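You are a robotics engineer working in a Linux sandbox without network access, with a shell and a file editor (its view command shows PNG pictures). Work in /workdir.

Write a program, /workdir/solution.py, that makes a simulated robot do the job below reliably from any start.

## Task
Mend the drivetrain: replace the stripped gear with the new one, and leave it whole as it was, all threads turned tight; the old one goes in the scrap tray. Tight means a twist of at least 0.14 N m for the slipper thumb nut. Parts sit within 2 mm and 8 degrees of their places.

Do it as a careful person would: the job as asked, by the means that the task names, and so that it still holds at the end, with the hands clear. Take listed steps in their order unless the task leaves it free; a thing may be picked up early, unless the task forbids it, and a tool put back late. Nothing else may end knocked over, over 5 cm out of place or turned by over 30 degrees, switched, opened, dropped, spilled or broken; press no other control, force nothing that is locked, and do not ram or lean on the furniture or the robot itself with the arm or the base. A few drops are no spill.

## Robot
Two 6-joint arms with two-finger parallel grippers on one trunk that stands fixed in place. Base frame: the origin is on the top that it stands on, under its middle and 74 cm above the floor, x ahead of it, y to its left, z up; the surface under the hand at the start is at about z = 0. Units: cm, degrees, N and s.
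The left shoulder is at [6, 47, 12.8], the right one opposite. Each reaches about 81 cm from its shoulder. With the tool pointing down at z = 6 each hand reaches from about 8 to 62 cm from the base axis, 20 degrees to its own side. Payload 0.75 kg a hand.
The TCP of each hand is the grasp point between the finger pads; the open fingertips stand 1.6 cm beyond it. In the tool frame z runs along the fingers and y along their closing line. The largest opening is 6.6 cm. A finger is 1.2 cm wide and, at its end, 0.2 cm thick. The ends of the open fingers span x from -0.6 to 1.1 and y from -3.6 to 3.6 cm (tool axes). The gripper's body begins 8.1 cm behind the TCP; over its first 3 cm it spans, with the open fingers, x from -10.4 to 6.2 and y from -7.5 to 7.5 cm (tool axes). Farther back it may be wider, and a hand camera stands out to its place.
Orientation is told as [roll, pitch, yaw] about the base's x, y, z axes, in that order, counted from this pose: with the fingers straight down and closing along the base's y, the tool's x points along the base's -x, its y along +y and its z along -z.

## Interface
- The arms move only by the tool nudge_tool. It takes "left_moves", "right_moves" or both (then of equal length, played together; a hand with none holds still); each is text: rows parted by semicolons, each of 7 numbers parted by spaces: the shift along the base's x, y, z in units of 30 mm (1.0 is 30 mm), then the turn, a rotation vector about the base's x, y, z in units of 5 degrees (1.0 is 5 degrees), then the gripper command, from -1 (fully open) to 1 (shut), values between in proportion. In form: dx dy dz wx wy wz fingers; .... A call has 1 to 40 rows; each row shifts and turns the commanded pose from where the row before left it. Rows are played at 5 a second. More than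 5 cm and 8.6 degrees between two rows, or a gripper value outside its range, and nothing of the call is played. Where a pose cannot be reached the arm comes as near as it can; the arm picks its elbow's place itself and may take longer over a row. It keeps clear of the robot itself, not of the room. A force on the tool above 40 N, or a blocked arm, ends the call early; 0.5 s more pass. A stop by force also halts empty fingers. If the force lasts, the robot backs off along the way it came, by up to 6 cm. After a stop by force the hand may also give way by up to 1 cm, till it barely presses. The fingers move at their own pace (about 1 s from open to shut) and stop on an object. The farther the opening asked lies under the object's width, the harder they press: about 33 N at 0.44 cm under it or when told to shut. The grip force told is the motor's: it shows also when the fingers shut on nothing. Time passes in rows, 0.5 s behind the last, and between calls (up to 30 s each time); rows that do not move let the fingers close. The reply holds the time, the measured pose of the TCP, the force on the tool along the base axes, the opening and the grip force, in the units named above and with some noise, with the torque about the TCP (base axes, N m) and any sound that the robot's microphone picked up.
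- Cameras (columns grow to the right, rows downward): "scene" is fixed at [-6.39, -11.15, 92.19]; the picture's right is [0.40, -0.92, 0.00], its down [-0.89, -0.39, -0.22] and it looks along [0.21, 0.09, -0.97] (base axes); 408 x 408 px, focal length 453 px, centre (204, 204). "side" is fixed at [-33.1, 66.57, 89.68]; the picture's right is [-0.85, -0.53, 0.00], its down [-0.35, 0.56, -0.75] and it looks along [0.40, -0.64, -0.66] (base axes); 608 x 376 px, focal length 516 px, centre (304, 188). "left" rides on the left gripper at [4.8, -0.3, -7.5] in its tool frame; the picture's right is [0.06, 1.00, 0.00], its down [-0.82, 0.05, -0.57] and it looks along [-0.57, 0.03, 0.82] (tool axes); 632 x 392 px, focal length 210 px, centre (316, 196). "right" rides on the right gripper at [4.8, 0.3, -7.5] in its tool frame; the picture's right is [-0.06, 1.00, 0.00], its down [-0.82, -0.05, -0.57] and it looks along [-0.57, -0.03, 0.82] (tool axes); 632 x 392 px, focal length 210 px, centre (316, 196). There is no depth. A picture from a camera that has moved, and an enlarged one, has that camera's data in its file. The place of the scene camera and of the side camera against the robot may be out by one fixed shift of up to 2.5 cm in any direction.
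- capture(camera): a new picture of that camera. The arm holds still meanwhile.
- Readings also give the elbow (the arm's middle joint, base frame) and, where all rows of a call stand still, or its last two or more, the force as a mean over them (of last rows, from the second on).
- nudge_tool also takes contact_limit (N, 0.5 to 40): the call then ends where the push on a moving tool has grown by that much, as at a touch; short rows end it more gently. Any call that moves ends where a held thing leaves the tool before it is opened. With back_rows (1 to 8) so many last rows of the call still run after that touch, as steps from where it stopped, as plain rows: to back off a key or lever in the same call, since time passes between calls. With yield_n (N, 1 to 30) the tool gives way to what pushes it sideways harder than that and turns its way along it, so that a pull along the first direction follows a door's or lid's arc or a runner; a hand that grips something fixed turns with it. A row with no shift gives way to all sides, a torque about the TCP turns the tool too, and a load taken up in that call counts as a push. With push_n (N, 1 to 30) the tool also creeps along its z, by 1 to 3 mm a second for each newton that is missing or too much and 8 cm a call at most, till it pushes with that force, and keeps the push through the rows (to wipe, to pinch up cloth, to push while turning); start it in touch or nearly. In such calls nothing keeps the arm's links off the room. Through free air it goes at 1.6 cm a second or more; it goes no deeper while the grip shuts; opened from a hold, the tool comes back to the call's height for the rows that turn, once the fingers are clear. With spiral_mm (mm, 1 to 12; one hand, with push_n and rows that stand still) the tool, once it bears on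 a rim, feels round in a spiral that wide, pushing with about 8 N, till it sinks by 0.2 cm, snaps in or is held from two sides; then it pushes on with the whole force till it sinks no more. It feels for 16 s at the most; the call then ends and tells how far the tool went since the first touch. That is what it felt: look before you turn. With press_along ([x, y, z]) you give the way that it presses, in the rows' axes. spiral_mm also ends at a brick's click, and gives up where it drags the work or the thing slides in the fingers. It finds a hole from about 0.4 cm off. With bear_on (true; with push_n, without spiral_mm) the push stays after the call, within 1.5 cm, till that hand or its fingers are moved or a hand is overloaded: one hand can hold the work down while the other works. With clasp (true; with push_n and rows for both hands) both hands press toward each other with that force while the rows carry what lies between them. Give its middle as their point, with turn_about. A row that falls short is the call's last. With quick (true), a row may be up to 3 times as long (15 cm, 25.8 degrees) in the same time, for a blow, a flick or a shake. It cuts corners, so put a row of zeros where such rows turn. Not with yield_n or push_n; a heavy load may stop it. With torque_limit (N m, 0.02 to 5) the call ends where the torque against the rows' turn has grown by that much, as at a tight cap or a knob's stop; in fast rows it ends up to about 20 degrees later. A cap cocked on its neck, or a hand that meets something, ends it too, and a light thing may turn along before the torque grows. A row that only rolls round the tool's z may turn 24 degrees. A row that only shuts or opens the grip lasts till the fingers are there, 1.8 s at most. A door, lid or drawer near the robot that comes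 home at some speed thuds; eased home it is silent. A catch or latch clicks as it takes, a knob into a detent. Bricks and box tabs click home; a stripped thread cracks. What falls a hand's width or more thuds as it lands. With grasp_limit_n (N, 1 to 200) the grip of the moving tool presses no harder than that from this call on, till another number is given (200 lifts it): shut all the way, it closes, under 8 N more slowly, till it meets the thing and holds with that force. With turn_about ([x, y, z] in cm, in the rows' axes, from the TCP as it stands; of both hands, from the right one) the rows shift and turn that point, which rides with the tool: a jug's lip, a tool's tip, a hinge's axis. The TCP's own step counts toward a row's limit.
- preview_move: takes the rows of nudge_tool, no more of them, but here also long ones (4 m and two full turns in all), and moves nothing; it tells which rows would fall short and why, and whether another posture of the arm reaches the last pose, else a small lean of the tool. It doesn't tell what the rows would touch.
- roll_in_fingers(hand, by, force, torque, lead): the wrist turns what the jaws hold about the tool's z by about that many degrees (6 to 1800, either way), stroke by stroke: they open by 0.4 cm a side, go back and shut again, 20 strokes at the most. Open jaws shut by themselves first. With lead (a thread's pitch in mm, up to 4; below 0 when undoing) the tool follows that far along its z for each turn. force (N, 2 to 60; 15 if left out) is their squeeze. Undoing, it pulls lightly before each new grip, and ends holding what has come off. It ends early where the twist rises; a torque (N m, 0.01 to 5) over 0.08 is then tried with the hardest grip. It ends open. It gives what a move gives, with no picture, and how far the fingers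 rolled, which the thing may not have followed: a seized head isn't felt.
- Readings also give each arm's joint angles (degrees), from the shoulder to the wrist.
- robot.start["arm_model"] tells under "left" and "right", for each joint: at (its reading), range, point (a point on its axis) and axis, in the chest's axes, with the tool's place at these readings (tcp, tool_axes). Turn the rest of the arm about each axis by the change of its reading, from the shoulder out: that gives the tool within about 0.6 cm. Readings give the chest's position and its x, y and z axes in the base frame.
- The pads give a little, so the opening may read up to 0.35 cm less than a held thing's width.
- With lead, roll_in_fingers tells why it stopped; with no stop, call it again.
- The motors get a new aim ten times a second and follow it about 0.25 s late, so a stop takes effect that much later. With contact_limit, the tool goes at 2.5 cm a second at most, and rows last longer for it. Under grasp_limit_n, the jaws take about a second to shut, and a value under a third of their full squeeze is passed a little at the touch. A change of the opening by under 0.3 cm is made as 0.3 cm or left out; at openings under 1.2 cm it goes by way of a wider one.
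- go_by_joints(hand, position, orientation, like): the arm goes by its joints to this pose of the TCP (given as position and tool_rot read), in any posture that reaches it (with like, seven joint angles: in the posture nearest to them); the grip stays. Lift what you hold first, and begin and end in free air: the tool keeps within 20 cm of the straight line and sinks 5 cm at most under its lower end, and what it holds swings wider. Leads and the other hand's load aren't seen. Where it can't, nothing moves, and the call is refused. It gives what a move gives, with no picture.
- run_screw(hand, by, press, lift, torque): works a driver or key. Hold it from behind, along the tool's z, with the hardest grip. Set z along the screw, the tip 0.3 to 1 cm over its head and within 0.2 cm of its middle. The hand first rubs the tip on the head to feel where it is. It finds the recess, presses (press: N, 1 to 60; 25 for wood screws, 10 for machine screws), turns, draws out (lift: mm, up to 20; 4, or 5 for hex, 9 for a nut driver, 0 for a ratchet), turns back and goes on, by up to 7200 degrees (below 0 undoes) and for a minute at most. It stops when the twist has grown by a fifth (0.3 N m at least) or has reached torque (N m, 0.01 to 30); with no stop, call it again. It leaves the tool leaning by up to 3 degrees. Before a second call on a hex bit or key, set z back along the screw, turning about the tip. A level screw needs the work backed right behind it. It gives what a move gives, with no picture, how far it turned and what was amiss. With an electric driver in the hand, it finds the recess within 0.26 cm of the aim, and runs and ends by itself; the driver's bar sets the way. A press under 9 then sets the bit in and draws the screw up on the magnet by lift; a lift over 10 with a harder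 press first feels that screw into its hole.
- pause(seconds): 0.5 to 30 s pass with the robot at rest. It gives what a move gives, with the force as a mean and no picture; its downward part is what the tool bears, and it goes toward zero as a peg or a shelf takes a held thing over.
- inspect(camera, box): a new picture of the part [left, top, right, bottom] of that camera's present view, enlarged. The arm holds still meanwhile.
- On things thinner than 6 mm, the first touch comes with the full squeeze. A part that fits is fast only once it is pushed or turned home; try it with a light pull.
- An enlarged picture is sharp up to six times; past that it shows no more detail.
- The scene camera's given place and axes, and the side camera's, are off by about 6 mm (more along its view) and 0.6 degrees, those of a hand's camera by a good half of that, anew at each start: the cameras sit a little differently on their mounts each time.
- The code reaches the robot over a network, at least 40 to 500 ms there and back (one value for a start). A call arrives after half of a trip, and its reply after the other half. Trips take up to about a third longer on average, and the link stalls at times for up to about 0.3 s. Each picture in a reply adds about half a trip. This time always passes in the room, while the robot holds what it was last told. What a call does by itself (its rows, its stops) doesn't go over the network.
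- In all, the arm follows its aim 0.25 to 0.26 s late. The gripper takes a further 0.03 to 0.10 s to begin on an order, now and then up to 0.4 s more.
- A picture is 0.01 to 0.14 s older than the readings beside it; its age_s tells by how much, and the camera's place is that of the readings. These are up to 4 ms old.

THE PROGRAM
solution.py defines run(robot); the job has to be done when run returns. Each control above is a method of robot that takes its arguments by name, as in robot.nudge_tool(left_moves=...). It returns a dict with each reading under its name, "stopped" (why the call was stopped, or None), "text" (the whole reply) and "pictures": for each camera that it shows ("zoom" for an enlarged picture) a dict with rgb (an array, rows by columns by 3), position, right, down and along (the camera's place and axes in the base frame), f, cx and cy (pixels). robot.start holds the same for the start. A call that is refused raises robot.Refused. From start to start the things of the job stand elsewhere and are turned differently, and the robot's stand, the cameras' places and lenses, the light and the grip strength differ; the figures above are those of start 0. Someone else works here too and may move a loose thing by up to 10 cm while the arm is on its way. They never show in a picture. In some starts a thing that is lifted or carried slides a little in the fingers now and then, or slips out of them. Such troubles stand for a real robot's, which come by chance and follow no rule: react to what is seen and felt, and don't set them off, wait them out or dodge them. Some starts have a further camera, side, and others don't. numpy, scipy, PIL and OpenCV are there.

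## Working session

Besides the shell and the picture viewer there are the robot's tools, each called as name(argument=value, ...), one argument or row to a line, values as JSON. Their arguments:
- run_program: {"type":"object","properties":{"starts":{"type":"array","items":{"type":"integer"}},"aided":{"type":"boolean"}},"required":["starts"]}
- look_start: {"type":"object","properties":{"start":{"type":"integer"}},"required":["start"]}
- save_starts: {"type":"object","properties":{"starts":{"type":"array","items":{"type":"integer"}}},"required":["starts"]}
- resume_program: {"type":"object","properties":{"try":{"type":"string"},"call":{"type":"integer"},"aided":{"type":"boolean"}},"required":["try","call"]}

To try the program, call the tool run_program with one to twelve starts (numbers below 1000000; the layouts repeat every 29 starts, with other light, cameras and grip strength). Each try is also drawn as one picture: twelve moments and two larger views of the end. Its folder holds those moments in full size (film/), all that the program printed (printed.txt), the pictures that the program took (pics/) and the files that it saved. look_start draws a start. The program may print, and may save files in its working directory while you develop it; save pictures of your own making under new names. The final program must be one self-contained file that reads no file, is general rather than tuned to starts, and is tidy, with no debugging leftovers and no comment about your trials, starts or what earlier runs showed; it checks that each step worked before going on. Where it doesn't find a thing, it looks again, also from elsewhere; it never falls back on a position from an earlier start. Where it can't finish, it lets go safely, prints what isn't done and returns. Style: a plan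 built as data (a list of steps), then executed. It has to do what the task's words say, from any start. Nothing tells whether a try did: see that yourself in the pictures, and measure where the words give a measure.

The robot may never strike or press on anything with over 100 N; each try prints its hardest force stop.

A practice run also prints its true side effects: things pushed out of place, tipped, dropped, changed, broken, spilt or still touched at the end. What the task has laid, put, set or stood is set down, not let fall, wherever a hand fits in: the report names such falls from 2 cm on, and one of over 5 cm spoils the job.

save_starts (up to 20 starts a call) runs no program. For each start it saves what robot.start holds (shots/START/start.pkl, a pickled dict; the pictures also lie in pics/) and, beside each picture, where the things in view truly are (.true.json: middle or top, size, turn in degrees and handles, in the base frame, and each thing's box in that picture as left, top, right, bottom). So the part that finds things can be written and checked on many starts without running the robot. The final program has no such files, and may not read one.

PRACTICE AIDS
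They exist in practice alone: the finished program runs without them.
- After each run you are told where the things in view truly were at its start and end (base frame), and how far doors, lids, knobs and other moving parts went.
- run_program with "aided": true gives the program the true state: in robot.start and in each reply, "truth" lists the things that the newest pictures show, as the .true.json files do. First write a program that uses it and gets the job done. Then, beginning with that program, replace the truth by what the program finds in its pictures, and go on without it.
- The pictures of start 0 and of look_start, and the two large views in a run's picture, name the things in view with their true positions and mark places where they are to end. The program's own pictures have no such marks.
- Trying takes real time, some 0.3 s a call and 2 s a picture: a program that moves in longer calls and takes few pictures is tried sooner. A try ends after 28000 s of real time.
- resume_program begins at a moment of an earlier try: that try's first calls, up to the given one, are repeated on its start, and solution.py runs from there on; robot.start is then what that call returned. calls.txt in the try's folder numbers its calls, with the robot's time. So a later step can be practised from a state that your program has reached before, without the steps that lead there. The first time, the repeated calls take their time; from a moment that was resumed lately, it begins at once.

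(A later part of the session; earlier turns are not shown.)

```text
truly, at the start (base frame, cm): motor unit middle [20.7, -6.7, 4.5], turned -62.0 degrees; new gear middle [17.5, 11.7, 1.9], turned -94.0 degrees; slipper thumb nut middle [20.0, -5.3, 9.2], turned -62.0 degrees; stripped gear middle [20.0, -5.3, 8.0], turned -62.0 degrees; scrap top [16.8, -30.6, 0.4], turned -121.0 degrees; leaflet middle [42.6, -5.3, 13.3], turned -89.0 degrees; spares board middle [15.0, 11.9, 1.0], turned -94.0 degrees; scrap tray middle [16.8, -30.6, 1.4], turned -121.0 degrees; blue phase lead middle [40.4, 36.7, 1.0]; orange phase lead middle [40.3, -50.9, 1.0]; second lead board middle [42.8, -50.9, 0.4], turned -90.0 degrees; first lead board middle [42.8, 41.2, 0.4], turned -90.0 degrees; orange bullet plug middle [49.5, -48.7, 1.3], turned -90.0 degrees
truly, at the end (base frame, cm): motor unit middle [20.7, -6.7, 4.5], turned -62.0 degrees; new gear middle [19.9, -5.3, 8.0], turned -62.0 degrees; slipper thumb nut middle [20.0, -5.3, 9.2], turned 34.0 degrees; stripped gear middle [15.8, -31.1, 0.9], turned 9.0 degrees; scrap top [16.7, -31.1, 0.4], turned -121.0 degrees; scrap tray middle [16.7, -31.1, 1.4], turned -121.0 degrees; blue phase lead middle [40.4, 36.7, 1.0]; yellow phase lead middle [40.3, 45.7, 1.0]; spares board middle [15.0, 11.9, 1.0], turned -94.0 degrees; first lead board middle [42.8, 41.2, 0.4], turned -90.0 degrees; orange phase lead middle [40.3, -50.9, 1.0]; second lead board middle [42.8, -50.9, 0.4], turned -90.0 degrees; yellow bullet plug middle [49.5, 43.5, 1.3], turned -90.0 degrees; leaflet middle [42.6, -5.3, 13.3], turned -89.0 degrees; yellow bullet plug middle [49.5, 47.9, 1.3], turned -90.0 degrees; orange bullet plug middle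 [49.5, -48.7, 1.3], turned -90.0 degrees
......................................................................................................................................................................................................................................................................................................................................................................................................................................................................................................................................................................................................................................................................................................................................................................................................................................................................................................................................................................................................................................................................................................................................................................................................................................................................................................................................................................................................................................................................................................................................................................................................................................................................................................................................................................................................................................................................................................................................................................................................................................................................................................................................................................................................................................................................................................................................................................................................................................................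.............................................................................................................................................

start 17: the program ran to its end; ended at 841 s after 629 calls; force stops 1, the hardest at 45 N; side effects: none; picture: runs/036_start17/film.png
truly, at the start (base frame, cm): motor unit middle [18.0, 0.8, 4.5], turned -89.0 degrees; new gear middle [17.3, 23.0, 1.9], turned -72.0 degrees; slipper thumb nut middle [18.0, 2.4, 9.2], turned -89.0 degrees; stripped gear middle [18.0, 2.4, 8.0], turned -89.0 degrees; scrap top [15.8, -19.8, 0.4], turned -94.0 degrees; leaflet middle [39.7, -2.0, 13.3], turned -84.0 degrees; scrap tray middle [15.8, -19.8, 1.4], turned -94.0 degrees; spares board middle [14.9, 22.3, 1.0], turned -72.0 degrees; blue phase lead middle [40.4, 41.7, 1.0]; first lead board middle [42.8, 46.2, 0.4], turned -90.0 degrees; blue bullet plug middle [49.5, 43.9, 1.3], turned -90.0 degrees; yellow phase lead middle [40.3, 50.7, 1.0]; yellow bullet plug middle [49.5, 48.5, 1.3], turned -90.0 degrees
truly, at the end (base frame, cm): motor unit middle [18.0, 0.8, 4.5], turned -89.0 degrees; new gear middle [18.0, 2.4, 8.0], turned -28.0 degrees; slipper thumb nut middle [18.0, 2.4, 9.2], turned -39.0 degrees; stripped gear middle [14.9, -20.0, 0.9], turned -60.0 degrees; scrap top [15.6, -20.5, 0.4], turned -93.0 degrees; spares board middle [14.9, 22.3, 1.0], turned -71.0 degrees; scrap tray middle [15.6, -20.5, 1.4], turned -93.0 degrees; orange phase lead middle [40.4, -45.9, 1.0]; blue phase lead middle [40.4, 41.7, 1.0]; second lead board middle [42.8, -45.9, 0.4], turned -90.0 degrees; first lead board middle [42.8, 46.2, 0.4], turned -90.0 degrees; yellow phase lead middle [40.3, 50.7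, 1.0]; orange bullet plug middle [49.6, -43.7, 1.3], turned -90.0 degrees; blue bullet plug middle [49.5, 39.5, 1.3], turned -90.0 degrees; orange bullet plug middle [49.6, -48.1, 1.3], turned -90.0 degrees; leaflet middle [39.7, -2.0, 13.3], turned -84.0 degrees
.......................................................................................................................................................................................................................................................................................................................................................................................................................................................................................................................................................................................................................................................................................................................................................................................................................................................................................................................................................................................................................................................................................................................................................................................................................................................................................................................................................................................................................................................................................................................................................................................................................................................................................................................................................................................................................................................................................................................................................................................................................................................................................................................................................................................................................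............................................................................................................................................................................................................................................................................................................................................................................

start 20: the program ran to its end; ended at 751 s after 495 calls; force stops 0; side effects: none; picture: runs/036_start20/film.png
truly, at the start (base frame, cm): motor unit middle [16.8, -1.9, 4.5], turned -102.0 degrees; new gear middle [18.0, 19.6, 1.9], turned -88.0 degrees; slipper thumb nut middle [17.2, -0.3, 9.2], turned -102.0 degrees; stripped gear middle [17.2, -0.3, 8.0], turned -102.0 degrees; scrap top [16.0, -23.9, 0.4], turned -95.0 degrees; leaflet middle [40.1, -1.3, 13.3], turned -88.0 degrees; scrap tray middle [16.0, -23.9, 1.4], turned -95.0 degrees; spares board middle [15.5, 19.5, 1.0], turned -88.0 degrees; orange phase lead middle [40.4, -45.9, 1.0]; second lead board middle [42.8, -45.9, 0.4], turned -90.0 degrees; blue phase lead middle [40.4, 41.7, 1.0]; blue bullet plug middle [49.5, 39.5, 1.3], turned -90.0 degrees; blue bullet plug middle [49.5, 43.9, 1.3], turned -90.0 degrees; first lead board middle [42.8, 46.2, 0.4], turned -90.0 degrees
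truly, at the end (base frame, cm): motor unit middle [16.8, -1.9, 4.5], turned -102.0 degrees; new gear middle [17.1, -0.3, 8.0], turned -43.0 degrees; slipper thumb nut middle [17.2, -0.3, 9.2], turned -53.0 degrees; stripped gear middle [15.6, -24.3, 0.9], turned -171.0 degrees; scrap top [15.9, -24.6, 0.4], turned -95.0 degrees; scrap tray middle [15.9, -24.6, 1.4], turned -95.0 degrees; spares board middle [15.3, 19.7, 1.0], turned -88.0 degrees; blue phase lead middle [40.4, 41.7, 1.0]; first lead board middle [42.8, 46.2, 0.4], turned -90.0 degrees; second lead board middle [42.8, -45.9, 0.4], turned -90.0 degrees; yellow phase lead middle [40.3, 50.7, 1.0]; blue bullet plug middle [49.5, 39.5, 1.3], turned -90.0 degrees; blue bullet plug middle [49.5, 43.9, 1.3], turned -90.0 degrees; orange bullet plug middle [49.6, -43.7, 1.3], turned -90.0 degrees; leaflet middle [40.1, -1.3, 13.3], turned -88.0 degrees; yellow bullet plug middle [49.5, 48.5, 1.3], turned -90.0 degrees
.............................................................................................................................................................................................................................................................................................................................................................................................................................................................................................................................................................................................................................................................................................................................................................................................................................................................................................................................................................................................................................................................................................................................................................................................................................................................................................................................................................................................................................................................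......................................................................................................................................................................................................................................................................................................................................................................................................................................................................................................................................................................................................................................................................................................................................................................................................................................................................................................................................................................................................................................................................................................................................

start 0: the program ran to its end; ended at 771 s after 531 calls; force stops 0; side effects: none; picture: runs/036_start0/film.png
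truly, at the start (base frame, cm): motor unit middle [19.8, -2.2, 4.5], turned -69.0 degrees; new gear middle [18.2, 19.0, 1.9], turned -96.0 degrees; slipper thumb nut middle [19.3, -0.7, 9.2], turned -69.0 degrees; stripped gear middle [19.3, -0.7, 8.0], turned -69.0 degrees; scrap top [16.3, -24.1, 0.4], turned -67.0 degrees; leaflet middle [43.0, 0.1, 13.3], turned -78.0 degrees; spares board middle [15.7, 19.2, 1.0], turned -96.0 degrees; scrap tray middle [16.3, -24.1, 1.4], turned -67.0 degrees; orange phase lead middle [40.4, -45.9, 1.0]; orange bullet plug middle [49.6, -43.7, 1.3], turned -90.0 degrees; second lead board middle [42.8, -45.9, 0.4], turned -90.0 degrees; orange bullet plug middle [49.6, -48.1, 1.3], turned -90.0 degrees; blue phase lead middle [40.4, 41.7, 1.0]; blue bullet plug middle [49.5, 39.5, 1.3], turned -90.0 degrees; blue bullet plug middle [49.5, 43.9, 1.3], turned -90.0 degrees; first lead board middle [42.8, 46.2, 0.4], turned -90.0 degrees
truly, at the end (base frame, cm): motor unit middle [19.8, -2.2, 4.5], turned -69.0 degrees; new gear middle [19.3, -0.7, 8.0], turned -69.0 degrees; slipper thumb nut middle [19.3, -0.7, 9.2], turned -8.0 degrees; stripped gear middle [15.7, -24.5, 0.9], turned -62.0 degrees; scrap top [16.0, -24.6, 0.4], turned -67.0 degrees; scrap tray middle [16.0, -24.6, 1.4], turned -67.0 degrees; spares board middle [15.6, 19.3, 1.0], turned -96.0 degrees; blue phase lead middle [40.4, 41.7, 1.0]; orange phase lead middle [40.4, -45.9, 1.0]; second lead board middle [42.8, -45.9, 0.4], turned -90.0 degrees; first lead board middle [42.8, 46.2, 0.4], turned -90.0 degrees; yellow phase lead middle [40.3, 50.7, 1.0]; blue bullet plug middle [49.5, 39.5, 1.3], turned -90.0 degrees; orange bullet plug middle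 [49.6, -43.7, 1.3], turned -90.0 degrees; blue bullet plug middle [49.5, 43.9, 1.3], turned -90.0 degrees; orange bullet plug middle [49.6, -48.1, 1.3], turned -90.0 degrees
.................................................................................................................................................................................................................................................................................................................................................................................................................................................................................................................................................................................................................................................................................................................................................................................................................................................................................................................................................................................................................................................................................................................................................................................................................................................................................................................................................................................................................................................................................................................................................................................................................................................................................................................................................................................................................................................................................................................................................................................................................................................................................................................................................................................................................................................................................................................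..................................................................................................................................................................................................................................................................................

start 21: the program ran to its end; ended at 821 s after 565 calls; force stops 0; side effects: none; picture: runs/036_start21/film.png
truly, at the start (base frame, cm): motor unit middle [14.2, -1.4, 4.5], turned -69.0 degrees; new gear middle [13.2, 22.5, 1.9], turned -108.0 degrees; slipper thumb nut middle [13.7, 0.1, 9.2], turned -69.0 degrees; stripped gear middle [13.7, 0.1, 8.0], turned -69.0 degrees; scrap top [9.8, -25.2, 0.4], turned -87.0 degrees; leaflet middle [37.4, -4.8, 13.3], turned -90.0 degrees; spares board middle [10.8, 23.3, 1.0], turned -108.0 degrees; scrap tray middle [9.8, -25.2, 1.4], turned -87.0 degrees; blue bullet plug middle [44.5, 39.5, 1.3], turned -90.0 degrees; blue phase lead middle [35.4, 41.7, 1.0]; orange bullet plug middle [44.5, -43.7, 1.3], turned -90.0 degrees; orange phase lead middle [35.3, -45.9, 1.0]; second lead board middle [37.8, -45.9, 0.4], turned -90.0 degrees; blue bullet plug middle [44.5, 43.9, 1.3], turned -90.0 degrees; first lead board middle [37.8, 46.2, 0.4], turned -90.0 degrees; orange bullet plug middle [44.5, -48.1, 1.3], turned -90.0 degrees
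truly, at the end (base frame, cm): motor unit middle [14.2, -1.4, 4.5], turned -69.0 degrees; new gear middle [13.6, 0.1, 8.0], turned -68.0 degrees; slipper thumb nut middle [13.7, 0.1, 9.2], turned -21.0 degrees; stripped gear middle [9.0, -25.2, 0.9], turned -30.0 degrees; scrap top [9.8, -25.1, 0.4], turned -87.0 degrees; scrap tray middle [9.8, -25.1, 1.4], turned -87.0 degrees; spares board middle [10.8, 23.3, 1.0], turned -108.0 degrees; blue phase lead middle [35.4, 41.7, 1.0]; orange phase lead middle [35.3, -45.9, 1.0]; second lead board middle [37.8, -45.9, 0.4], turned -90.0 degrees; first lead board middle [37.8, 46.2, 0.4], turned -90.0 degrees; yellow phase lead middle [35.3, 50.7, 1.0]; blue bullet plug middle [44.5, 39.5, 1.3], turned -90.0 degrees; blue bullet plug middle [44.5, 43.9, 1.3], turned -90.0 degrees; leaflet middle [37.4, -4.8, 13.3], turned -90.0 degrees; orange bullet plug middle [44.5, -48.1, 1.3], turned -90.0 degrees
.........................................................................................................................................................................................................................................................................................................................................................................................................................................................................................................................................................................................................................................................................................................................................................................................................................................................................................................................................................................................................................................................................................................................................................................................................................................................................................................................................................................................................................................................................................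..........................................................................................................................................................................................................................................................................................................................................................................................................................................................................................................................................................................................................................................................................................................................................................................................................................................................................................................................................................................................................................................................................................................
```

```bash
cd /workdir; cat dev/sum.sh; dev/sum.sh 036 | head -150; wc -l src/*.py
```

```text
#!/bin/bash
# sum.sh run-number: retries, odd events, final torque steps
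for d in runs/$1_start*; do echo "--- $d sinks: $(grep -c sank $d/printed.txt)  T: $(grep '^T ' $d/printed.txt | tail -4 | cut -d' ' -f4 | tr '\n' ' ') idle strain: $(grep '^T ' $d/printed.txt | head -n -6 | cut -d' ' -f5 | sort -g | tail -1) nut z: $(grep 'SEEN nut' $d/printed.txt | tail -1 | sed 's/.* \([0-9.]*\) *]/\1/') away: $(grep 'COMES' $d/printed.txt | cut -c14 | tr -d '\n') fails: $(grep -c FAILED $d/printed.txt)"; grep -E "Trying|GAVE|Traceback|Error|NONE|NOT SEEN|Not done|!!" $d/printed.txt | grep -v "left the tool" | cut -c1-170 | head -${2:-14}
done
--- runs/036_start0 sinks: 4  T: 0.10 0.09 0.24 0.30  idle strain: 0.00 nut z: 8.501 away: FFFTF fails: 3
--- runs/036_start15 sinks: 5  T: 0.14 0.17 0.29 0.40  idle strain: 0.01 nut z: 8.545 away: FFTF fails: 1
--- runs/036_start17 sinks: 5  T: 0.06 0.11 0.26 0.37  idle strain:  nut z: 8.532 away: FFFFTF fails: 2
  see v001 r motor unit NONE tilt [0. 0.]
  see v002 r motor unit NONE tilt [0. 0.]
  see v003 r motor unit NONE tilt [0. 0.]
  see v004 r motor unit NONE tilt [0. 0.]
  see v005 r motor unit NONE tilt [0. 0.]
  see v006 r motor unit NONE tilt [0. 0.]
Trying to find the motor unit and the scrap tray: the motor unit is not to be seen.
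  !! c250 stopped in row 1 (right hand): the force on the tool passed its limit at 45 N (the readings are from after the stop); the commanded pose is now the measured one
  see v054 l new gear NONE tilt [-1.8  3.5]
--- runs/036_start18 sinks: 6  T: 0.00 0.16 0.26 0.37  idle strain: 0.03 nut z: 8.517 away: FFFTTF fails: 8
--- runs/036_start20 sinks: 4  T: 0.15 0.02 0.09 0.27  idle strain: 0.00 nut z: 8.467 away: FFFTF fails: 1
--- runs/036_start21 sinks: 4  T: 0.12 0.20 0.29 0.44  idle strain:  nut z: 8.534 away: FFFFTF fails: 0
--- runs/036_start22 sinks: 4  T: 0.07 0.21 0.30 0.33  idle strain: 0.00 nut z: 8.533 away: FFFTF fails: 0
--- runs/036_start25 sinks: 5  T: 0.13 0.02 0.04 0.35  idle strain: 0.02 nut z: 8.565 away: FFFTF fails: 6
--- runs/036_start26 sinks: 5  T: 0.10 0.19 0.22 0.36  idle strain: 0.00 nut z:  away: FFFTF fails: 0
--- runs/036_start28 sinks: 5  T: 0.12 -0.01 0.22 0.31  idle strain: 0.00 nut z:  away: FFFTF fails: 4
   83 src/10_geometry.py
  108 src/20_shapes.py
  161 src/30_vision.py
  124 src/35_things.py
  227 src/40_hand.py
  195 src/50_handling.py
  334 src/60_job.py
   47 src/70_plan.py
 1279 total
```

```bash
cd /workdir; cat src/10_geometry.py src/20_shapes.py src/30_vision.py
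```

```text
"""Mend the drivetrain: nut off, stripped gear to the scrap tray, new gear on, nut on and tight.

The arm's readings are millimetres and degrees off, so every grasp and every fit is steered by the
hand's own camera: outline models of the parts are fitted to its pictures, and the camera's seat on
the hand is found from the fingertips.  Units are cm, degrees and N; poses are 4 x 4 matrices.
"""
from collections import namedtuple
from itertools import groupby

import cv2
import numpy as np
from scipy.ndimage import gaussian_filter1d
from scipy.spatial.transform import Rotation

inv, norm = np.linalg.inv, np.linalg.norm


class Trouble(Exception):
    """A step did not work."""


# ---------------------------------------------------------------------------------------- geometry

DOWN = np.diag([-1.0, 1.0, -1.0])  # tool axes with the fingers straight down, at zero yaw
PINCH = np.array([0.0, 0.0, 1.1])  # the point between the pads where parts are held, in tool axes
UP = np.array([0.0, 0.0, 1.0])


def pose(rotation=np.eye(3), place=(0, 0, 0)):
    result = np.eye(4)
    result[:3, :3], result[:3, 3] = rotation, place
    return result


def turn(vector):
    return Rotation.from_rotvec(np.array(vector, float), degrees=True).as_matrix()


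def turn_vector(rotation):
    return Rotation.from_matrix(rotation).as_rotvec(degrees=True)


def upright(place, yaw=0.0):
    return pose(turn([0, 0, yaw]), place)


def reaching(place, yaw=0.0, lean=0.0):
    """The tool's pose with its pinch point at a place, leaning about the fingers' closing line."""
    rotation = turn([0, 0, yaw]) @ turn([0, lean, 0]) @ DOWN
    return pose(rotation, np.array(place) - rotation @ PINCH)


def shifted(frame, shift):
    return pose(frame[:3, :3], frame[:3, 3] + shift)


def apply(frame, points):
    return np.asarray(points, float) @ frame[:3, :3].T + frame[:3, 3]


def difference(goal, now):
    """The shift and the turn vector that lead from one pose to another."""
    return np.r_[goal[:3, 3] - now[:3, 3], turn_vector(goal[:3, :3] @ now[:3, :3].T)]


def yaw_of(frame):
    return float(np.degrees(np.arctan2(-frame[0, 1], frame[1, 1])))


def lean_of(frame):
    return float(np.degrees(np.arccos(min(1.0, abs(frame[2, 2])))))


def levelling(frame):
    """The least rotation that stands the frame's z axis upright."""
    axis = np.cross(frame[:3, 2], [0, 0, 1])
    return turn(axis / max(norm(axis), 1e-9) * np.degrees(np.arctan2(norm(axis), frame[2, 2])))


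def wrapped(angle, period=360.0):
    return (angle + period / 2) % period - period / 2


# ------------------------------------------------------------------------------ shapes of the parts

# A shape is a list of upright prisms.  Each has outline points with outward normals, a height range,
# and a measure of colour that falls on leaving it (None: the prism only hides what lies below it).
# "teeth" is the pitch of a toothed outline, below 0 where it follows the roots instead of the tips;
# "face" is "far" where only the far top edge shows well.
Prism = namedtuple("Prism", "xy normals low high colour teeth face", defaults=(0.0, "all"))


def tint(*mix):
    return lambda rgb, top: rgb @ np.float32(mix)


def opposite(colour):
    return lambda rgb, top: -colour(rgb, top)


def blue(rgb, top):
    return np.maximum(rgb @ np.float32([-0.8, -1.2, 2]), 0)


def like_top(rgb, top):
    return -norm(rgb - top, axis=-1)


RED, GREY_ON_RED, GREY_ON_WOOD, DARK = tint(1, -1.3, 0), tint(-1, 1.3, 0), tint(-1, -0.3, 0.6), tint(-1, 0, 0)


def circle(radius, count, centre=(0, 0)):
    angles = np.arange(count) * 2 * np.pi / count
    normals = np.c_[np.cos(angles), np.sin(angles)]
    return normals * radius + centre, normals


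def polygon(corners, spacing, margin=0.03):
    points, normals = [], []
    for a, b in zip(corners, np.roll(corners, -1, 0)):
        count = max(2, round(norm(b - a) / spacing))
        along = margin + (1 - 2 * margin) * (np.arange(count) + 0.5) / count
        points.append(a + along[:, None] * (b - a))
        normals.append(np.tile([b[1] - a[1], a[0] - b[0]] / norm(b - a), (count, 1)))
    return np.vstack(points), np.vstack(normals)


def rectangle(middle, length, width, spacing, radius=0.0):
    corners = []
    for k, (sx, sy) in enumerate([(1, 1), (-1, 1), (-1, -1), (1, -1)]):
        for angle in np.radians(90 * k + np.array([0, 30, 60, 90] if radius else [0])):
            corners.append((middle + sx * (length / 2 - radius) + radius * np.cos(angle),
                            sy * (width / 2 - radius) + radius * np.sin(angle)))
    return polygon(np.array(corners), spacing)


GEAR_RADIUS, GEAR_HEIGHT = 2.6, 1.0
NUT_RADIUS, NUT_HEIGHT = 1.09, 1.4
BASE_TOP, PLATE_TOP, GEAR_SEAT, BOSS_TOP, NUT_SEAT, STUD_TOP = 1.5, 7.0, 7.5, 8.4, 8.5, 9.1
PINION_X = 3.25
PITCH, THREAD_TURNS = 0.08, 6.25
TRAY_FLOOR, TRAY_RIM = 0.4, 2.8
LEAFLET_WIDTH = 42.0

# The motor unit: origin on the bench under the shaft, x toward the pinion and a flat of the hub.
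MOTOR_SHAPE = [
    Prism(*rectangle(0.505, 10.2, 5.19, 0.25, 1.16), 6.79, PLATE_TOP, RED),
    Prism(*rectangle(1.62, 14.97, 9.96, 0.4), 0.05, 1.49, GREY_ON_WOOD),
    Prism(*rectangle(0.5, 10.6, 5.4, 2.0), BASE_TOP, 6.79, None),
    Prism(*circle(0.9, 12, (PINION_X, 0)), 7.1, 8.6, None),
    Prism(*circle(GEAR_RADIUS, 24), GEAR_SEAT, NUT_SEAT, None),
    Prism(*circle(NUT_RADIUS, 12), NUT_SEAT, NUT_SEAT + NUT_HEIGHT, None),
] + [Prism(*circle(0.28, 10, (x, side * y)), PLATE_TOP, PLATE_TOP + 0.05, GREY_ON_RED)
     for x, y in ((-3.6, 1.5), (4.0, 1.4)) for side in (-1, 1)]

# Loose things: origin in the middle of the underside; a gear's x points to a flat of its bore.
NUT_SHAPE = [
    Prism(*circle(NUT_RADIUS, 64), 0.0, NUT_HEIGHT, blue, 0.17, "far"),
    Prism(*circle(0.27, 16), NUT_HEIGHT, NUT_HEIGHT, opposite(blue)),
]
GEAR_SHAPE = [
    Prism(*circle(GEAR_RADIUS, 80), 0.0, GEAR_HEIGHT, like_top, 0.33, "far"),
    Prism(*polygon(circle(0.75, 12)[0][1::2], 0.13, 0.12), GEAR_HEIGHT, GEAR_HEIGHT, opposite(like_top)),
]
STRIPPED_SHAPE = [Prism(*circle(2.4, 80), 0.0, GEAR_HEIGHT, like_top, -0.33, "far"), GEAR_SHAPE[1]]
TRAY_SHAPE = [Prism(*rectangle(0.0, 13.0, 12.0, 0.4, 0.9), 0.2, TRAY_RIM - 0.1, RED)]

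# One finger at the widest opening, in tool axes, as the hand's camera sees its outline:
# outer edge, end, inner edge.
WIDEST, FINGERTIP = 6.6, 1.6
FINGER_EDGES = np.array([[(1.309, 4.206, -0.5), (0.835, 3.454, 1.6)],
                         [(0.835, 3.303, 1.6), (-0.153, 3.303, 1.6)],
                         [(-0.153, 3.303, 1.6), (-1.45, 3.621, -2.5)]])
FINGER_ROOT = np.array([(2.3, 6.4, -4.5), (-1.9, 3.3, -4.5), (-1.9, 6.4, -4.5)])

# What the hand must not run into: boxes in each thing's own axes, and points on the hand's hull.
Box = namedtuple("Box", "middle half_size")
LEAFLET_BOX = Box(pose(turn([0, 27, 0])) @ pose(place=(5, 0, 14.9)), (5, LEAFLET_WIDTH / 2, 14.9))
MOTOR_BOX = Box(pose(place=(0.5, 0, 4.5)), (5.3, 2.7, 4.5))
TRAY_BOX = Box(pose(place=(0, 0, 1.4)), (6.5, 6.0, 1.4))
HAND_HULL = np.array([(x, side * y, z) for side in (1, -1) for x, y, z in [
    (0.3, 3.0, 1.5), (-1.4, 4.5, -2.0), (1.6, 4.5, -2.0), (-1.9, 6.4, -4.5), (2.3, 6.4, -4.5), (0, 7.5, -8.1),
    (6.2, 2.0, -8.1), (-5.0, 5.0, -8.1), (-10.4, 3.0, -8.1), (-10.4, 3.0, -12.0)]])


def distance_to(box, frame, points):
    """How far the nearest of some points is from a thing's box; below 0 inside it."""
    beyond = abs(apply(inv(frame @ box.middle), points)) - box.half_size
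    return float((norm(np.maximum(beyond, 0), axis=-1) + np.minimum(beyond.max(-1), 0)).min())


# ------------------------------------------------------------------------------------------- vision

Fit = namedtuple("Fit", "pose share count")  # share of the visible outline that was met, and its points
MAP_CELL = 0.25


def told_camera(picture):
    axes = np.array([picture["right"], picture["down"], picture["along"]], float).T
    return pose(Rotation.from_matrix(axes).as_matrix(), picture["position"])


class View:
    """A picture, the pose of its camera, and the point clouds of bodies that block its view."""

    def __init__(self, picture, camera, blockers=()):
        self.rgb = np.asarray(picture["rgb"], np.float32)
        self.f, self.centre = float(picture["f"]), np.array([picture["cx"], picture["cy"]], float)
        self.camera, self.blockers = camera, list(blockers)

    def project(self, points):
        q = apply(inv(self.camera), points)
        return q[..., :2] / np.maximum(q[..., 2:], 0.1) * self.f + self.centre

    def sample(self, pixels):
        flat = (pixels.reshape(len(pixels), -1, 2) - 0.5).astype(np.float32)
        values = cv2.remap(self.rgb, flat, None, cv2.INTER_LINEAR, borderMode=cv2.BORDER_REPLICATE)
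        return values.reshape(pixels.shape[:-1] + (3,))

    def shows(self, pixels, blockers=(), margin=3):
        """Which pixels lie in the picture and clear of the blocking bodies."""
        height, width = self.rgb.shape[:2]
        mask = np.zeros((height, width), np.uint8)
        for cloud in self.blockers + list(blockers):
            hull = cv2.convexHull(np.clip(self.project(cloud), -9000, 9000).astype(np.int32))
            cv2.fillConvexPoly(mask, hull, 1)
            cv2.polylines(mask, [hull], True, 1, 2 * margin)
        u, v = pixels[..., 0], pixels[..., 1]
        inside = (u > margin) & (u < width - margin) & (v > margin) & (v < height - margin)
        return inside & (mask[np.clip(v, 0, height - 1).astype(int), np.clip(u, 0, width - 1).astype(int)] == 0)

    def from_above(self, middle, height, half_size):
        """The picture redrawn as a map of a level plane: colours, what is seen, and each cell's place."""
        steps = np.arange(-half_size, half_size + MAP_CELL / 2, MAP_CELL)
        x, y = np.meshgrid(middle[0] + steps, middle[1] + steps)
        places = np.dstack([x, y, np.full(x.shape, height)])
        pixels = self.project(places)
        return self.sample(pixels), self.shows(pixels, margin=1), places


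def cloud_of(prism, frame, widened=1.0):
    rings = [np.c_[prism.xy * widened, np.full(len(prism.xy), z)] for z in (prism.low, prism.high)]
    return apply(frame, np.vstack(rings))


def image_normals(view, points, tangents, outward):
    """Pixels of outline points, with the outline's unit tangent and outward normal in the picture."""
    pixels = view.project(points)
    along = view.project(points + 0.01 * tangents) - pixels
    along /= np.maximum(norm(along, axis=1, keepdims=True), 1e-9)
    across = np.c_[along[:, 1], -along[:, 0]]
    across *= np.sign(((view.project(points + 0.01 * outward) - pixels) * across).sum(1))[:, None]
    return pixels, along, across


def find_edges(view, pixels, along, across, colour, reach, teeth=0.0, own=None):
    """Searches across an outline for the steepest fall of a measure of colour."""
    offsets = np.arange(-reach - 2, reach + 2.01, 0.5)
    sideways = np.linspace(-1, 1, 9 if teeth else 3) * max(1.0, 0.55 * abs(teeth))
    grid = (pixels[:, None, None] + offsets[None, :, None, None] * across[:, None, None]
            + sideways[None, None, :, None] * along[:, None, None])
    mix = colour(view.sample(grid), own)
    profile = mix.max(2) if teeth > 0 else mix.min(2) if teeth < 0 else mix.mean(2)
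    fall = -gaussian_filter1d(profile, 1.5, axis=1, order=1)[:, 3:-3]
    best = fall.argmax(1)
    peak = np.clip(best, 1, fall.shape[1] - 2)
    a, b, c = (fall[np.arange(len(pixels)), peak + k] for k in (-1, 0, 1))
    offset = offsets[3:-3][peak] + 0.25 * (a - c) / np.minimum(a - 2 * b + c, -1e-6)
    return pixels + offset[:, None] * across, (best == peak) & (b > 2.0)


def match_outline(view, shape, frame, reach):
    """For the visible outline of a shape: its points, the edges found for them, the edges' normals."""
    eye = apply(inv(frame), view.camera[:3, 3])
    top = view.project(apply(frame, np.c_[0.65 * shape[0].xy, np.full(len(shape[0].xy), shape[0].high)]))
    own, matches = np.median(view.sample(top), 0), []
    for prism in shape:
        if prism.colour is None:
            continue
        near = ((eye[:2] - prism.xy) * prism.normals).sum(1) > 0
        points = np.c_[prism.xy, np.where(near, prism.low, prism.high)]
        outward = np.c_[prism.normals, np.zeros(len(points))] @ frame[:3, :3].T
        pixels, along, across = image_normals(view, apply(frame, points), np.cross(frame[:3, 2], outward), outward)
        above = [cloud_of(other, frame) for other in shape
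                 if other.low >= prism.high - 0.01 and other.high > other.low + 0.1]
        keep = view.shows(pixels, above) & ~(near & (prism.face == "far"))
        if keep.any():
            teeth = prism.teeth * view.f / norm(eye - points[0])
            edges, met = find_edges(view, pixels[keep], along[keep], across[keep], prism.colour, reach, teeth, own)
            matches.append((points[keep], edges, across[keep], met))
    return [np.concatenate(column) for column in zip(*matches)]


def solve_pose(view, frame, points, edges, normals, guess, doubt, scale):
    """Robust least squares on the distances to the edges, held to the guess within the given doubt."""
    pivot = points.mean(0)

    def moved(base, x):
        return base @ pose(place=pivot) @ pose(turn(x[3:]), x[:3]) @ pose(place=-pivot)

    def misses(candidate):
        return ((view.project(apply(candidate, points)) - edges) * normals).sum(1)

    stiffness = np.diag(1 / np.square(doubt))
    for _ in range(6):
        miss = misses(frame)
        slope = np.array([(misses(moved(frame, 1e-3 * axis)) - miss) * 1e3 for axis in np.eye(6)]).T
        weighted = slope.T / (1 + (miss / scale) ** 2)
        drift = inv(guess) @ frame
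        drift = np.r_[apply(drift, pivot) - pivot, turn_vector(drift[:3, :3])]
        frame = moved(frame, -np.linalg.solve(weighted @ slope + stiffness, weighted @ miss + stiffness @ drift))
    return frame, misses(frame)


def fit_shape(view, shape, guess, reach, doubt=(1, 1, 1, 4, 4, 10)):
    """Fits a shape to the picture's edges, from a guess that is up to reach (cm) off."""
    depth = norm(apply(guess, [0, 0, shape[0].high]) - view.camera[:3, 3])
    frame, pixels = guess, max(3.0, reach * view.f / depth)
    for pixels in list(np.geomspace(pixels, 3.0, 5)) + [3.0]:
        match = match_outline(view, shape, frame, pixels)
        if not match or match[3].sum() < 8:
            return Fit(guess, 0.0, 0)
        points, edges, normals, met = match
        frame, miss = solve_pose(view, frame, points[met], edges[met], normals[met], guess, doubt, pixels / 5)
    count = int((abs(miss) < max(1.2, 0.02 * view.f / depth)).sum())
    return Fit(frame, count / len(met), count)


def fit_fingertips(view):
    """The tool's pose and the share of the open fingers' outline met, in a view given in tool axes."""
    points, tangents = [], []
    for side in (1, -1):
        for (a, b), ends in zip(FINGER_EDGES * [1, side, 1], ((0, 0.9), (0.15, 0.85), (0.05, 1))):
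            points.append(a + np.linspace(*ends, 14)[:, None] * (b - a))
            tangents.append(np.tile(side * (b - a) / norm(b - a), (14, 1)))
    points, tangents = np.vstack(points), np.vstack(tangents)
    outward = np.cross(points - view.camera[:3, 3], tangents)
    pixels, along, across = image_normals(view, points, tangents, outward)
    steps = np.arange(-0.9, 0.91, 0.06)
    shifts = np.stack(np.meshgrid(steps, steps, np.arange(-1.4, 1.41, 0.2)), -1).reshape(-1, 3) @ view.camera[:3, :3].T
    pixels = view.project(points + shifts[:, None])
    step = np.log(view.sample(pixels + 1.5 * across)[..., 0] + 10) - np.log(view.sample(pixels - 1.5 * across)[..., 0] + 10)
    frame = pose(place=shifts[np.clip(step, 0, 0.4).mean(1).argmax()])
    for reach in (4, 3, 2):
        pixels, along, across = image_normals(view, apply(frame, points), tangents, outward)
        edges, met = find_edges(view, pixels, along, across, DARK, reach)
        if met.sum() < 8:
            return Fit(np.eye(4), 0.0, 0)
        frame, miss = solve_pose(view, frame, points[met], edges[met], across[met], np.eye(4), (1, 1, 1, 0.1, 0.1, 0.1), 0.6)
    return Fit(frame, float((abs(miss) < 0.8).sum() / len(points)), int(met.sum()))
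```

```bash
cd /workdir; cat src/35_things.py src/40_hand.py
```

```text
# ------------------------------------------------------------------------------- finding the things

def redness(rgb):
    return np.clip(((rgb[..., 0] - rgb[..., 1:].max(-1)) / (rgb[..., 0] + 15) - 0.3) / 0.2, 0, 1)


def blueness(rgb):
    return np.clip((rgb[..., 2] - rgb[..., :2].max(-1)) / (rgb[..., 2] + 15) / 0.25, 0, 1.2)


def greyness(rgb):
    return np.clip((rgb.min(-1) / (rgb.max(-1) + 1) - 0.4) / 0.3, 0, 1)


def whiteness(rgb):
    return 1.5 * np.log(np.maximum(rgb.min(-1), 50) / 50) * (0.5 + 0.5 * greyness(rgb))


def darkness(rgb):
    return greyness(rgb) * np.clip((190 - rgb.max(-1)) / 70, 0, 1)


def plate_template(x, y):
    plate = (abs(x - 0.5) < 5.1) & (abs(y) < 2.6)
    band = (abs(x - 0.5) < 6.3) & (abs(y) < 3.8) & ~plate
    radius = np.hypot(x, y)
    return 1.0 * (plate & (radius > 2.6) & (np.hypot(x - PINION_X, y) > 0.9)) - 0.7 * band - 1.0 * (radius < 1.2)


def tray_template(x, y):
    outside = np.maximum(abs(x) - 6.5, abs(y) - 6.0)
    return 1.0 * ((outside < 0) & (outside > -2.5)) - 1.0 * ((outside >= 0) & (outside < 1.5))


def leaflet_template(x, y):
    inside = (x >= 0) & (x < 3) & (abs(y) < LEAFLET_WIDTH / 2)
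    return 1.0 * inside - 1.0 * (~inside & (abs(x) < 3) & (abs(y) < LEAFLET_WIDTH / 2 + 3))


def disc_template(radius):
    return lambda x, y: 1.0 * (np.hypot(x, y) < radius) - 1.0 * (abs(np.hypot(x, y) - 1.25 * radius) < 0.2 * radius)


# A thing is sought by matching its template to the evidence of its colour on level maps, for each
# height that it may stand at.  "yaws" are tried in matching, "twins" are the turns that look alike,
# "reach" is how far a match may be off, and "width" is what the fingers feel of a part.
Thing = namedtuple("Thing", "name shape evidence template size heights yaws twins reach width", defaults=(0, 0))

MOTOR = Thing("motor unit", MOTOR_SHAPE, redness, plate_template, 8.0, [0], range(0, 180, 5), [0, 180], 1.0)
TRAY = Thing("scrap tray", TRAY_SHAPE, redness, tray_template, 11.0, [0], range(0, 180, 10), [0, 90], 2.4)
NUT = Thing("nut", NUT_SHAPE, blueness, disc_template(NUT_RADIUS), 1.8, [0.5, 8], [0], [0], 0.6, 2.03)
NEW_GEAR = Thing("new gear", GEAR_SHAPE, whiteness, disc_template(GEAR_RADIUS), 4.0, [1, 8], [0], [0, 20, 40], 1.0, 4.87)
OLD_GEAR = NEW_GEAR._replace(name="stripped gear", shape=STRIPPED_SHAPE, evidence=darkness)
LEAFLET = Thing("leaflet", None, None, leaflet_template, 25.0, [0], range(-30, 31, 2), [0])


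def best_matches(evidence, places, thing, allowed):
    """The best places and yaws of a thing's template on a map."""
    steps = np.arange(-thing.size, thing.size + MAP_CELL / 2, MAP_CELL)
    x, y = np.meshgrid(steps, steps)
    scores = []
    for yaw in np.radians(thing.yaws):
        kernel = thing.template(x * np.cos(yaw) + y * np.sin(yaw), y * np.cos(yaw) - x * np.sin(yaw))
        scores.append(cv2.filter2D(evidence, -1, kernel / kernel[kernel > 0].sum(), borderType=cv2.BORDER_CONSTANT))
    score, which = np.max(scores, 0) * allowed, np.argmax(scores, 0)
    for _ in range(4):
        at = np.unravel_index(score.argmax(), score.shape)
        if score[at] > 0.25:
            yield places[at][:2], thing.yaws[which[at]]
        score[norm(places - places[at], axis=-1) < 0.5 * thing.size] = -1


def refine(view, thing, guess, reach):
    """The thing's pose near a guess, or None if the picture does not bear it out."""
    doubt = (1, 1, 1, 1, 1, 20) if thing.width else (1, 1, 1, 4, 4, 10)
    fit = fit_shape(view, thing.shape, fit_shape(view, thing.shape, guess, reach, doubt).pose, reach / 3, doubt)
    share, count = (0.55, 25) if thing.width else (0.7, 50)
    return fit if fit.share > share and fit.count > count and lean_of(fit.pose) < 15 else None


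def detect(view, thing, middle, plausible):
    """The best fit of a thing at a plausible place on the bench around a point, or None."""
    fits = []
    for height in thing.heights:
        rgb, seen, places = view.from_above(middle, height + thing.shape[0].high, 20 + thing.size)
        allowed = seen & plausible(thing, places - thing.shape[0].high * UP)
        for place, yaw in best_matches(thing.evidence(rgb) * seen, places, thing, allowed):
            for twin in thing.twins:
                guess = upright([*place, height], yaw + twin)
                if thing is MOTOR:
                    guess = guess @ pose(place=(-0.5 * bool(twin), 0, 0))
                    guess = fit_shape(view, MOTOR_SHAPE[:1] + MOTOR_SHAPE[3:6], guess, 1.2, (2, 2, 2, 1, 1, 10)).pose
                fit = refine(view, thing, guess, thing.reach)
                if fit and abs(fit.pose[2, 3] - height) < 3.0 and plausible(thing, fit.pose[:3, 3]):
                    fits.append(fit)
    return max(fits, key=lambda fit: fit.share, default=None)


def bare_map(view, middle, half_size):
    """Which cells of a map of the bench are bare wood, which are seen at all, and their places."""
    rgb, seen, places = view.from_above(middle, 0.0, half_size)
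    shade = cv2.blur(rgb, (3, 3)) + 1
    hue = shade / shade.sum(-1, keepdims=True)
    wooden = seen & (hue[..., 0] > hue[..., 2] + 0.08) & (hue[..., 1] > hue[..., 2] + 0.03)
    wood = np.median(shade[wooden if wooden.any() else seen], 0)
    return seen & (norm(hue - wood / wood.sum(), axis=-1) < 0.05) & (shade.sum(-1) > 0.5 * wood.sum()), seen, places


def find_leaflet(view, near, within):
    """The middle of the standing leaflet's foot, with x pointing in under it; or None."""
    bare, seen, places = bare_map(view, (33, 0), 38)
    allowed = (abs(places[..., :2] - near) < within).all(-1)
    matches = best_matches((seen & ~bare) - 0.4 * ~seen, places, LEAFLET, allowed)
    return next((upright([*place, 0], yaw) for place, yaw in matches), None)


def bare_spots(view, middle):
    """Places on the bare bench, the roomiest first, each with the room around it."""
    bare, _, places = bare_map(view, middle, 16)
    room = cv2.distanceTransform(np.pad(bare, 1).astype(np.uint8), cv2.DIST_L2, 5)[1:-1, 1:-1] * MAP_CELL
    room, places = room[::8, ::8].ravel(), places[::8, ::8].reshape(-1, 3)
    return [(places[index], room[index]) for index in np.argsort(-room)]


# -------------------------------------------------------------------------------------------- hands

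JOINTS = [0, 1, 3, 4, 5, 6]  # the moving ones among the seven that are told
DEAD_BAND = np.array([0.15, 0.7, 0.4, 0.12, 0.08, 0.1])  # how far friction lets each trail its command
LEAST_STEP = np.array([0.2, 0.1, 0.3, 0.03, 0.03, 0.4])  # smaller errors are left to other joints
EASY_RANGE = np.array([(-74, 74), (-60, 60), (55, 150), (-90, 90), (30, 105), (-165, 165)])  # clear of all stops
LEEWAY = np.array([2, 10, 15, 20, 10, 8])  # how far each joint may still go beyond its easy range
OPEN, SHUT = -1.0, 1.0
ROW_UNITS = np.array([3.0, 3.0, 3.0, 5.0, 5.0, 5.0])

Load = namedtuple("Load", "thing seat")  # what a hand holds, and its pose in tool axes


class Hand:
    """One arm with its gripper and camera.  Its poses are the readings, with their tilt put right."""

    def __init__(self, robot, side):
        self.robot, self.side, self.sign = robot, side, 1 if side == "left" else -1
        self.model = robot.start["arm_model"][side]
        self.grip, self.load, self.camera_seated = OPEN, None, False
        self.trail = np.zeros(6)  # how far each joint stands behind its command
        self.slant = np.eye(3)  # the readings' tilt error, in axes that swing with the first joint
        self.drift = np.zeros(3)  # how far the readings wander in each degree of a twist on the spot
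        self.read(robot.start)
        self.pictures = [robot.start["pictures"][side]]
        self.mount = self.told_mount = inv(self.told) @ told_camera(self.pictures[0])

    def read(self, reply):
        self.reply = reply
        turned = Rotation.from_euler("xyz", reply[self.side + "_tool_rot"], degrees=True).as_matrix()
        self.told = pose(turned @ DOWN, reply[self.side + "_position"])
        self.joints = np.array(reply[self.side + "_joint angles"], float)[JOINTS]
        self.gap = float(reply[self.side + "_finger_gap"])
        self.swing = turn([0, 0, -self.sign * self.joints[0]])
        return reply

    @property
    def tilt(self):
        return self.swing @ self.slant @ self.swing.T

    @property
    def pose(self):
        return pose(self.tilt @ self.told[:3, :3], self.told[:3, 3])

    @property
    def place(self):
        return apply(self.pose, PINCH)

    @property
    def yaw(self):
        return yaw_of(self.pose)

    @property
    def lean(self):
        """The lean at which the load is upright; with no load, the present one."""
        return float(np.degrees(np.arcsin(self.load.seat[0, 2] if self.load else self.pose[2, 0])))

    @property
    def holding(self):
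        return self.load is not None and self.gap > self.load.thing.width - 0.7

    def forward(self, joints):
        """The tool's pose at these joint angles, and its shift and turn for one degree of each."""
        frame, axes = pose(place=self.reply["chest position"]), []
        for index, angle in zip(JOINTS, joints):
            axis, point = np.array(self.model["axis"][index]), np.array(self.model["point"][index])
            axes.append((frame[:3, :3] @ axis, apply(frame, point)))
            rotation = turn(axis * (angle - self.model["at"][index]))
            frame = frame @ pose(rotation, point - rotation @ point)
        tool = frame @ pose(np.transpose(self.model["tool_axes"]), self.model["tcp"])
        axes, points = np.swapaxes(axes, 0, 1)
        return tool, np.c_[np.radians(np.cross(axes, tool[:3, 3] - points)), axes].T

    def jacobian(self, joints):
        return self.forward(joints)[1]

    def room(self, goal):
        """How far the joints keep within their easy range in a pose: 0 at its edge, -1 with no leeway left."""
        goal, joints = pose(self.tilt.T @ goal[:3, :3], goal[:3, 3]), np.array([65.0, 20, 90, 0, 75, 65])
        for _ in range(15):
            tool, jacobian = self.forward(joints)
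            step = np.linalg.lstsq(jacobian, difference(goal, tool), rcond=1e-3)[0]
            joints += step * min(1.0, 30 / max(abs(step).max(), 1e-9))
            if abs(step).max() < 0.5:
                return float((np.minimum(joints - EASY_RANGE[:, 0], EASY_RANGE[:, 1] - joints) / LEEWAY).min())
        return -9.0

    def send(self, rows, **options):
        """Plays rows of a shift and a turn; gives the reason if they were cut short."""
        text = "; ".join(" ".join(f"{value:.5f}" for value in (*(row / ROW_UNITS), self.grip)) for row in rows)
        reply = self.read(self.robot.nudge_tool(**{self.side + "_moves": text}, **options))
        return reply["stopped"] or ("out of reach" if "out of reach" in reply["text"] else None)

    def play(self, motion, pace=2.0):
        """Plays a shift and turn in equal rows of at most pace cm."""
        count = int(np.clip(np.ceil(max(norm(motion[:3]) / pace, norm(motion[3:]) / 7.5)), 1, 40))
        return self.send([motion / count] * count)

    def take_up(self, motion):
        """The extra command, as a shift and turn, that takes up the dead bands before a motion."""
        jacobian = self.jacobian(self.joints)
        wanted = np.linalg.lstsq(jacobian, motion / norm(motion), rcond=1e-3)[0]
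        trail = np.where(abs(wanted) > 0.03, np.sign(wanted) * DEAD_BAND, self.trail)
        extra, self.trail = jacobian @ (trail - self.trail), trail
        return extra

    def twist(self, angle, dip=0.0):
        """Turns the hand about the upright through its pinch point, counter-clockwise as seen from above."""
        count = int(np.clip(np.ceil(abs(angle) / 8), 1, 39))
        turning = self.tilt.T @ UP * angle / count

        def heading():
            return np.r_[np.cross(self.told[:3, :3] @ PINCH, np.radians(turning)), turning]

        rows = [self.take_up(heading())] + [np.r_[(angle * self.drift - dip * UP) / count, turning]] * count
        stopped = self.send(rows, turn_about=list(self.told[:3, :3] @ PINCH))
        self.take_up(heading())
        return stopped

    def advance(self, motion, pace=2.0):
        """Moves by a shift and turn, taking up the dead band of each joint that has to reverse."""
        before = joints = self.joints
        for _ in range(8 if norm(motion[:3]) > 2 else 0):
            joints = joints + np.linalg.lstsq(self.jacobian(joints), motion / 8, rcond=1e-3)[0]
        jacobian = self.jacobian(joints)
        wanted = np.linalg.lstsq(jacobian, motion, rcond=1e-3)[0]
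        extra = np.where(abs(wanted) > 0.02, np.sign(wanted) * DEAD_BAND - self.trail, 0)
        stopped = self.play(motion + jacobian @ extra, pace)
        went = self.joints - before
        self.trail = np.clip(self.trail + wanted + extra - went, -DEAD_BAND, DEAD_BAND)
        self.trail = np.where((abs(went) > 0.25) & (went * wanted > 0), np.sign(wanted) * DEAD_BAND, self.trail)
        if stopped:
            self.trail[:] = 0
        return stopped

    def rise(self, height, pace=0.5):
        return self.advance(np.r_[height * UP, 0, 0, 0], pace)

    def sink(self, line, depth, relief, step=0.15):
        """Goes down the upright through a pose by small steps till the hand bears on something, and eases off."""
        start, lag = self.told[2, 3], 0.0
        for count in range(int(1.5 * depth / step)):
            before = self.told[2, 3]
            motion = self.trim(self.error_to(shifted(line, (before - step - line[2, 3]) * UP)))
            if self.advance(motion):
                return True
            lag = max(0.0, lag + (self.told[2, 3] - before - motion[2]) * bool(count) - 0.25 * step)
            if lag > 1.2 * step or start - self.told[2, 3] > depth:
                break
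        self.play(np.r_[(lag + relief) * UP, 0, 0, 0])
        return lag > 1.2 * step

    def error_to(self, goal):
        return difference(pose(self.tilt.T @ goal[:3, :3], goal[:3, 3]), self.told)

    def trim(self, error):
        """The part of a small error that is worth moving for, with the wrist making the finest steps."""
        jacobian = self.jacobian(self.joints)
        weights = np.array([1, 1, 0.4, 0.03, 0.03, 0.03])
        moving = np.ones(6, bool)
        for group in ([0, 2], [1, 5], [3, 4]):
            step = np.linalg.lstsq(jacobian * moving * weights[:, None], error * weights, rcond=1e-4)[0]
            moving[group] = abs(step[group]) > LEAST_STEP[group]
        return jacobian @ (step * moving)

    def go(self, goal, within=1.0, pace=2.5, tries=6):
        """Goes straight to a pose through free air, and corrects until it is that close or is held back."""
        stops, unmet = 0, np.zeros(3)
        for attempt in range(tries + 1):
            error = self.error_to(goal)
            if norm(error[:2]) < within and abs(error[2]) < max(within, 0.15) and norm(error[3:]) < 1 + 3 * within:
                return True
            if norm(unmet) > 0.8:
                self.play(np.r_[-unmet, 0, 0, 0])
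                break
            if attempt < tries:
                fine = norm(error[:3]) < 0.8 and norm(error[3:]) < 2
                motion, before = self.trim(error) if fine else error, self.told[:3, 3]
                stopped = self.advance(motion, pace)
                stops += bool(stopped)
                unmet = (unmet + motion[:3] - (self.told[:3, 3] - before)) * (fine and not stopped)
                if self.load and not self.holding:
                    raise Trouble(f"the {self.load.thing.name} has slipped from the fingers")
                if stops > 1:
                    raise Trouble(f"the {self.side} hand is held up: {stopped}")
        return False

    def set_gap(self, gap, **options):
        self.grip = float(np.clip(1 - 2 * gap / WIDEST, OPEN, SHUT))
        self.send([np.zeros(6)] * 2, **options)

    def blockers(self):
        finger = np.vstack([FINGER_EDGES.reshape(-1, 3), FINGER_ROOT]) - [0, (WIDEST - self.gap) / 2, 0]
        held = [cloud_of(self.load.thing.shape[0], self.pose @ self.load.seat, 1.1)] if self.load else []
        return [apply(self.pose, finger * [1, side, 1]) for side in (1, -1)] + held

    def look(self, at=None):
        """A new view: the whole picture, or one enlarged so that it just shows the given points."""
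        whole = View(self.pictures[0], self.pose @ self.mount)
        size = np.array(whole.rgb.shape[1::-1])
        pixels = np.array([(0, 0), size]) if at is None else whole.project(at)
        low, high = np.clip(pixels.min(0) - 10, 0, size), np.clip(pixels.max(0) + 10, 0, size)
        extent = size * np.clip(((high - low) / size).max(), 0.25, 1.0)
        low = np.clip((low + high - extent) / 2, 0, size - extent)
        if extent[0] < 0.9 * size[0]:
            picture = self.robot.inspect(camera=self.side, box=[int(v) for v in (*low, *(low + extent))])["pictures"]["zoom"]
        else:
            picture = self.robot.capture(camera=self.side)["pictures"][self.side]
        self.told = told_camera(picture) @ inv(self.told_mount)
        return View(picture, self.pose @ self.mount, self.blockers())

    def seat_camera(self):
        """Finds the camera's place on the hand from the open fingers, dark in all pictures so far."""
        self.pictures.append(self.robot.capture(camera=self.side)["pictures"][self.side])
        brightest = np.max([picture["rgb"] for picture in self.pictures], 0)
        fit = fit_fingertips(View(dict(self.pictures[0], rgb=brightest), self.mount))
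        if fit.share > 0.8:
            self.mount, self.camera_seated = inv(fit.pose) @ self.mount, True

    def level_by(self, frame):
        """Puts the tilt right by a thing seen that truly stands upright; gives its corrected pose."""
        rotation = levelling(frame)
        self.slant = self.swing.T @ rotation @ self.swing @ self.slant
        tcp = self.told[:3, 3]
        return pose(rotation, tcp - rotation @ tcp) @ frame
```

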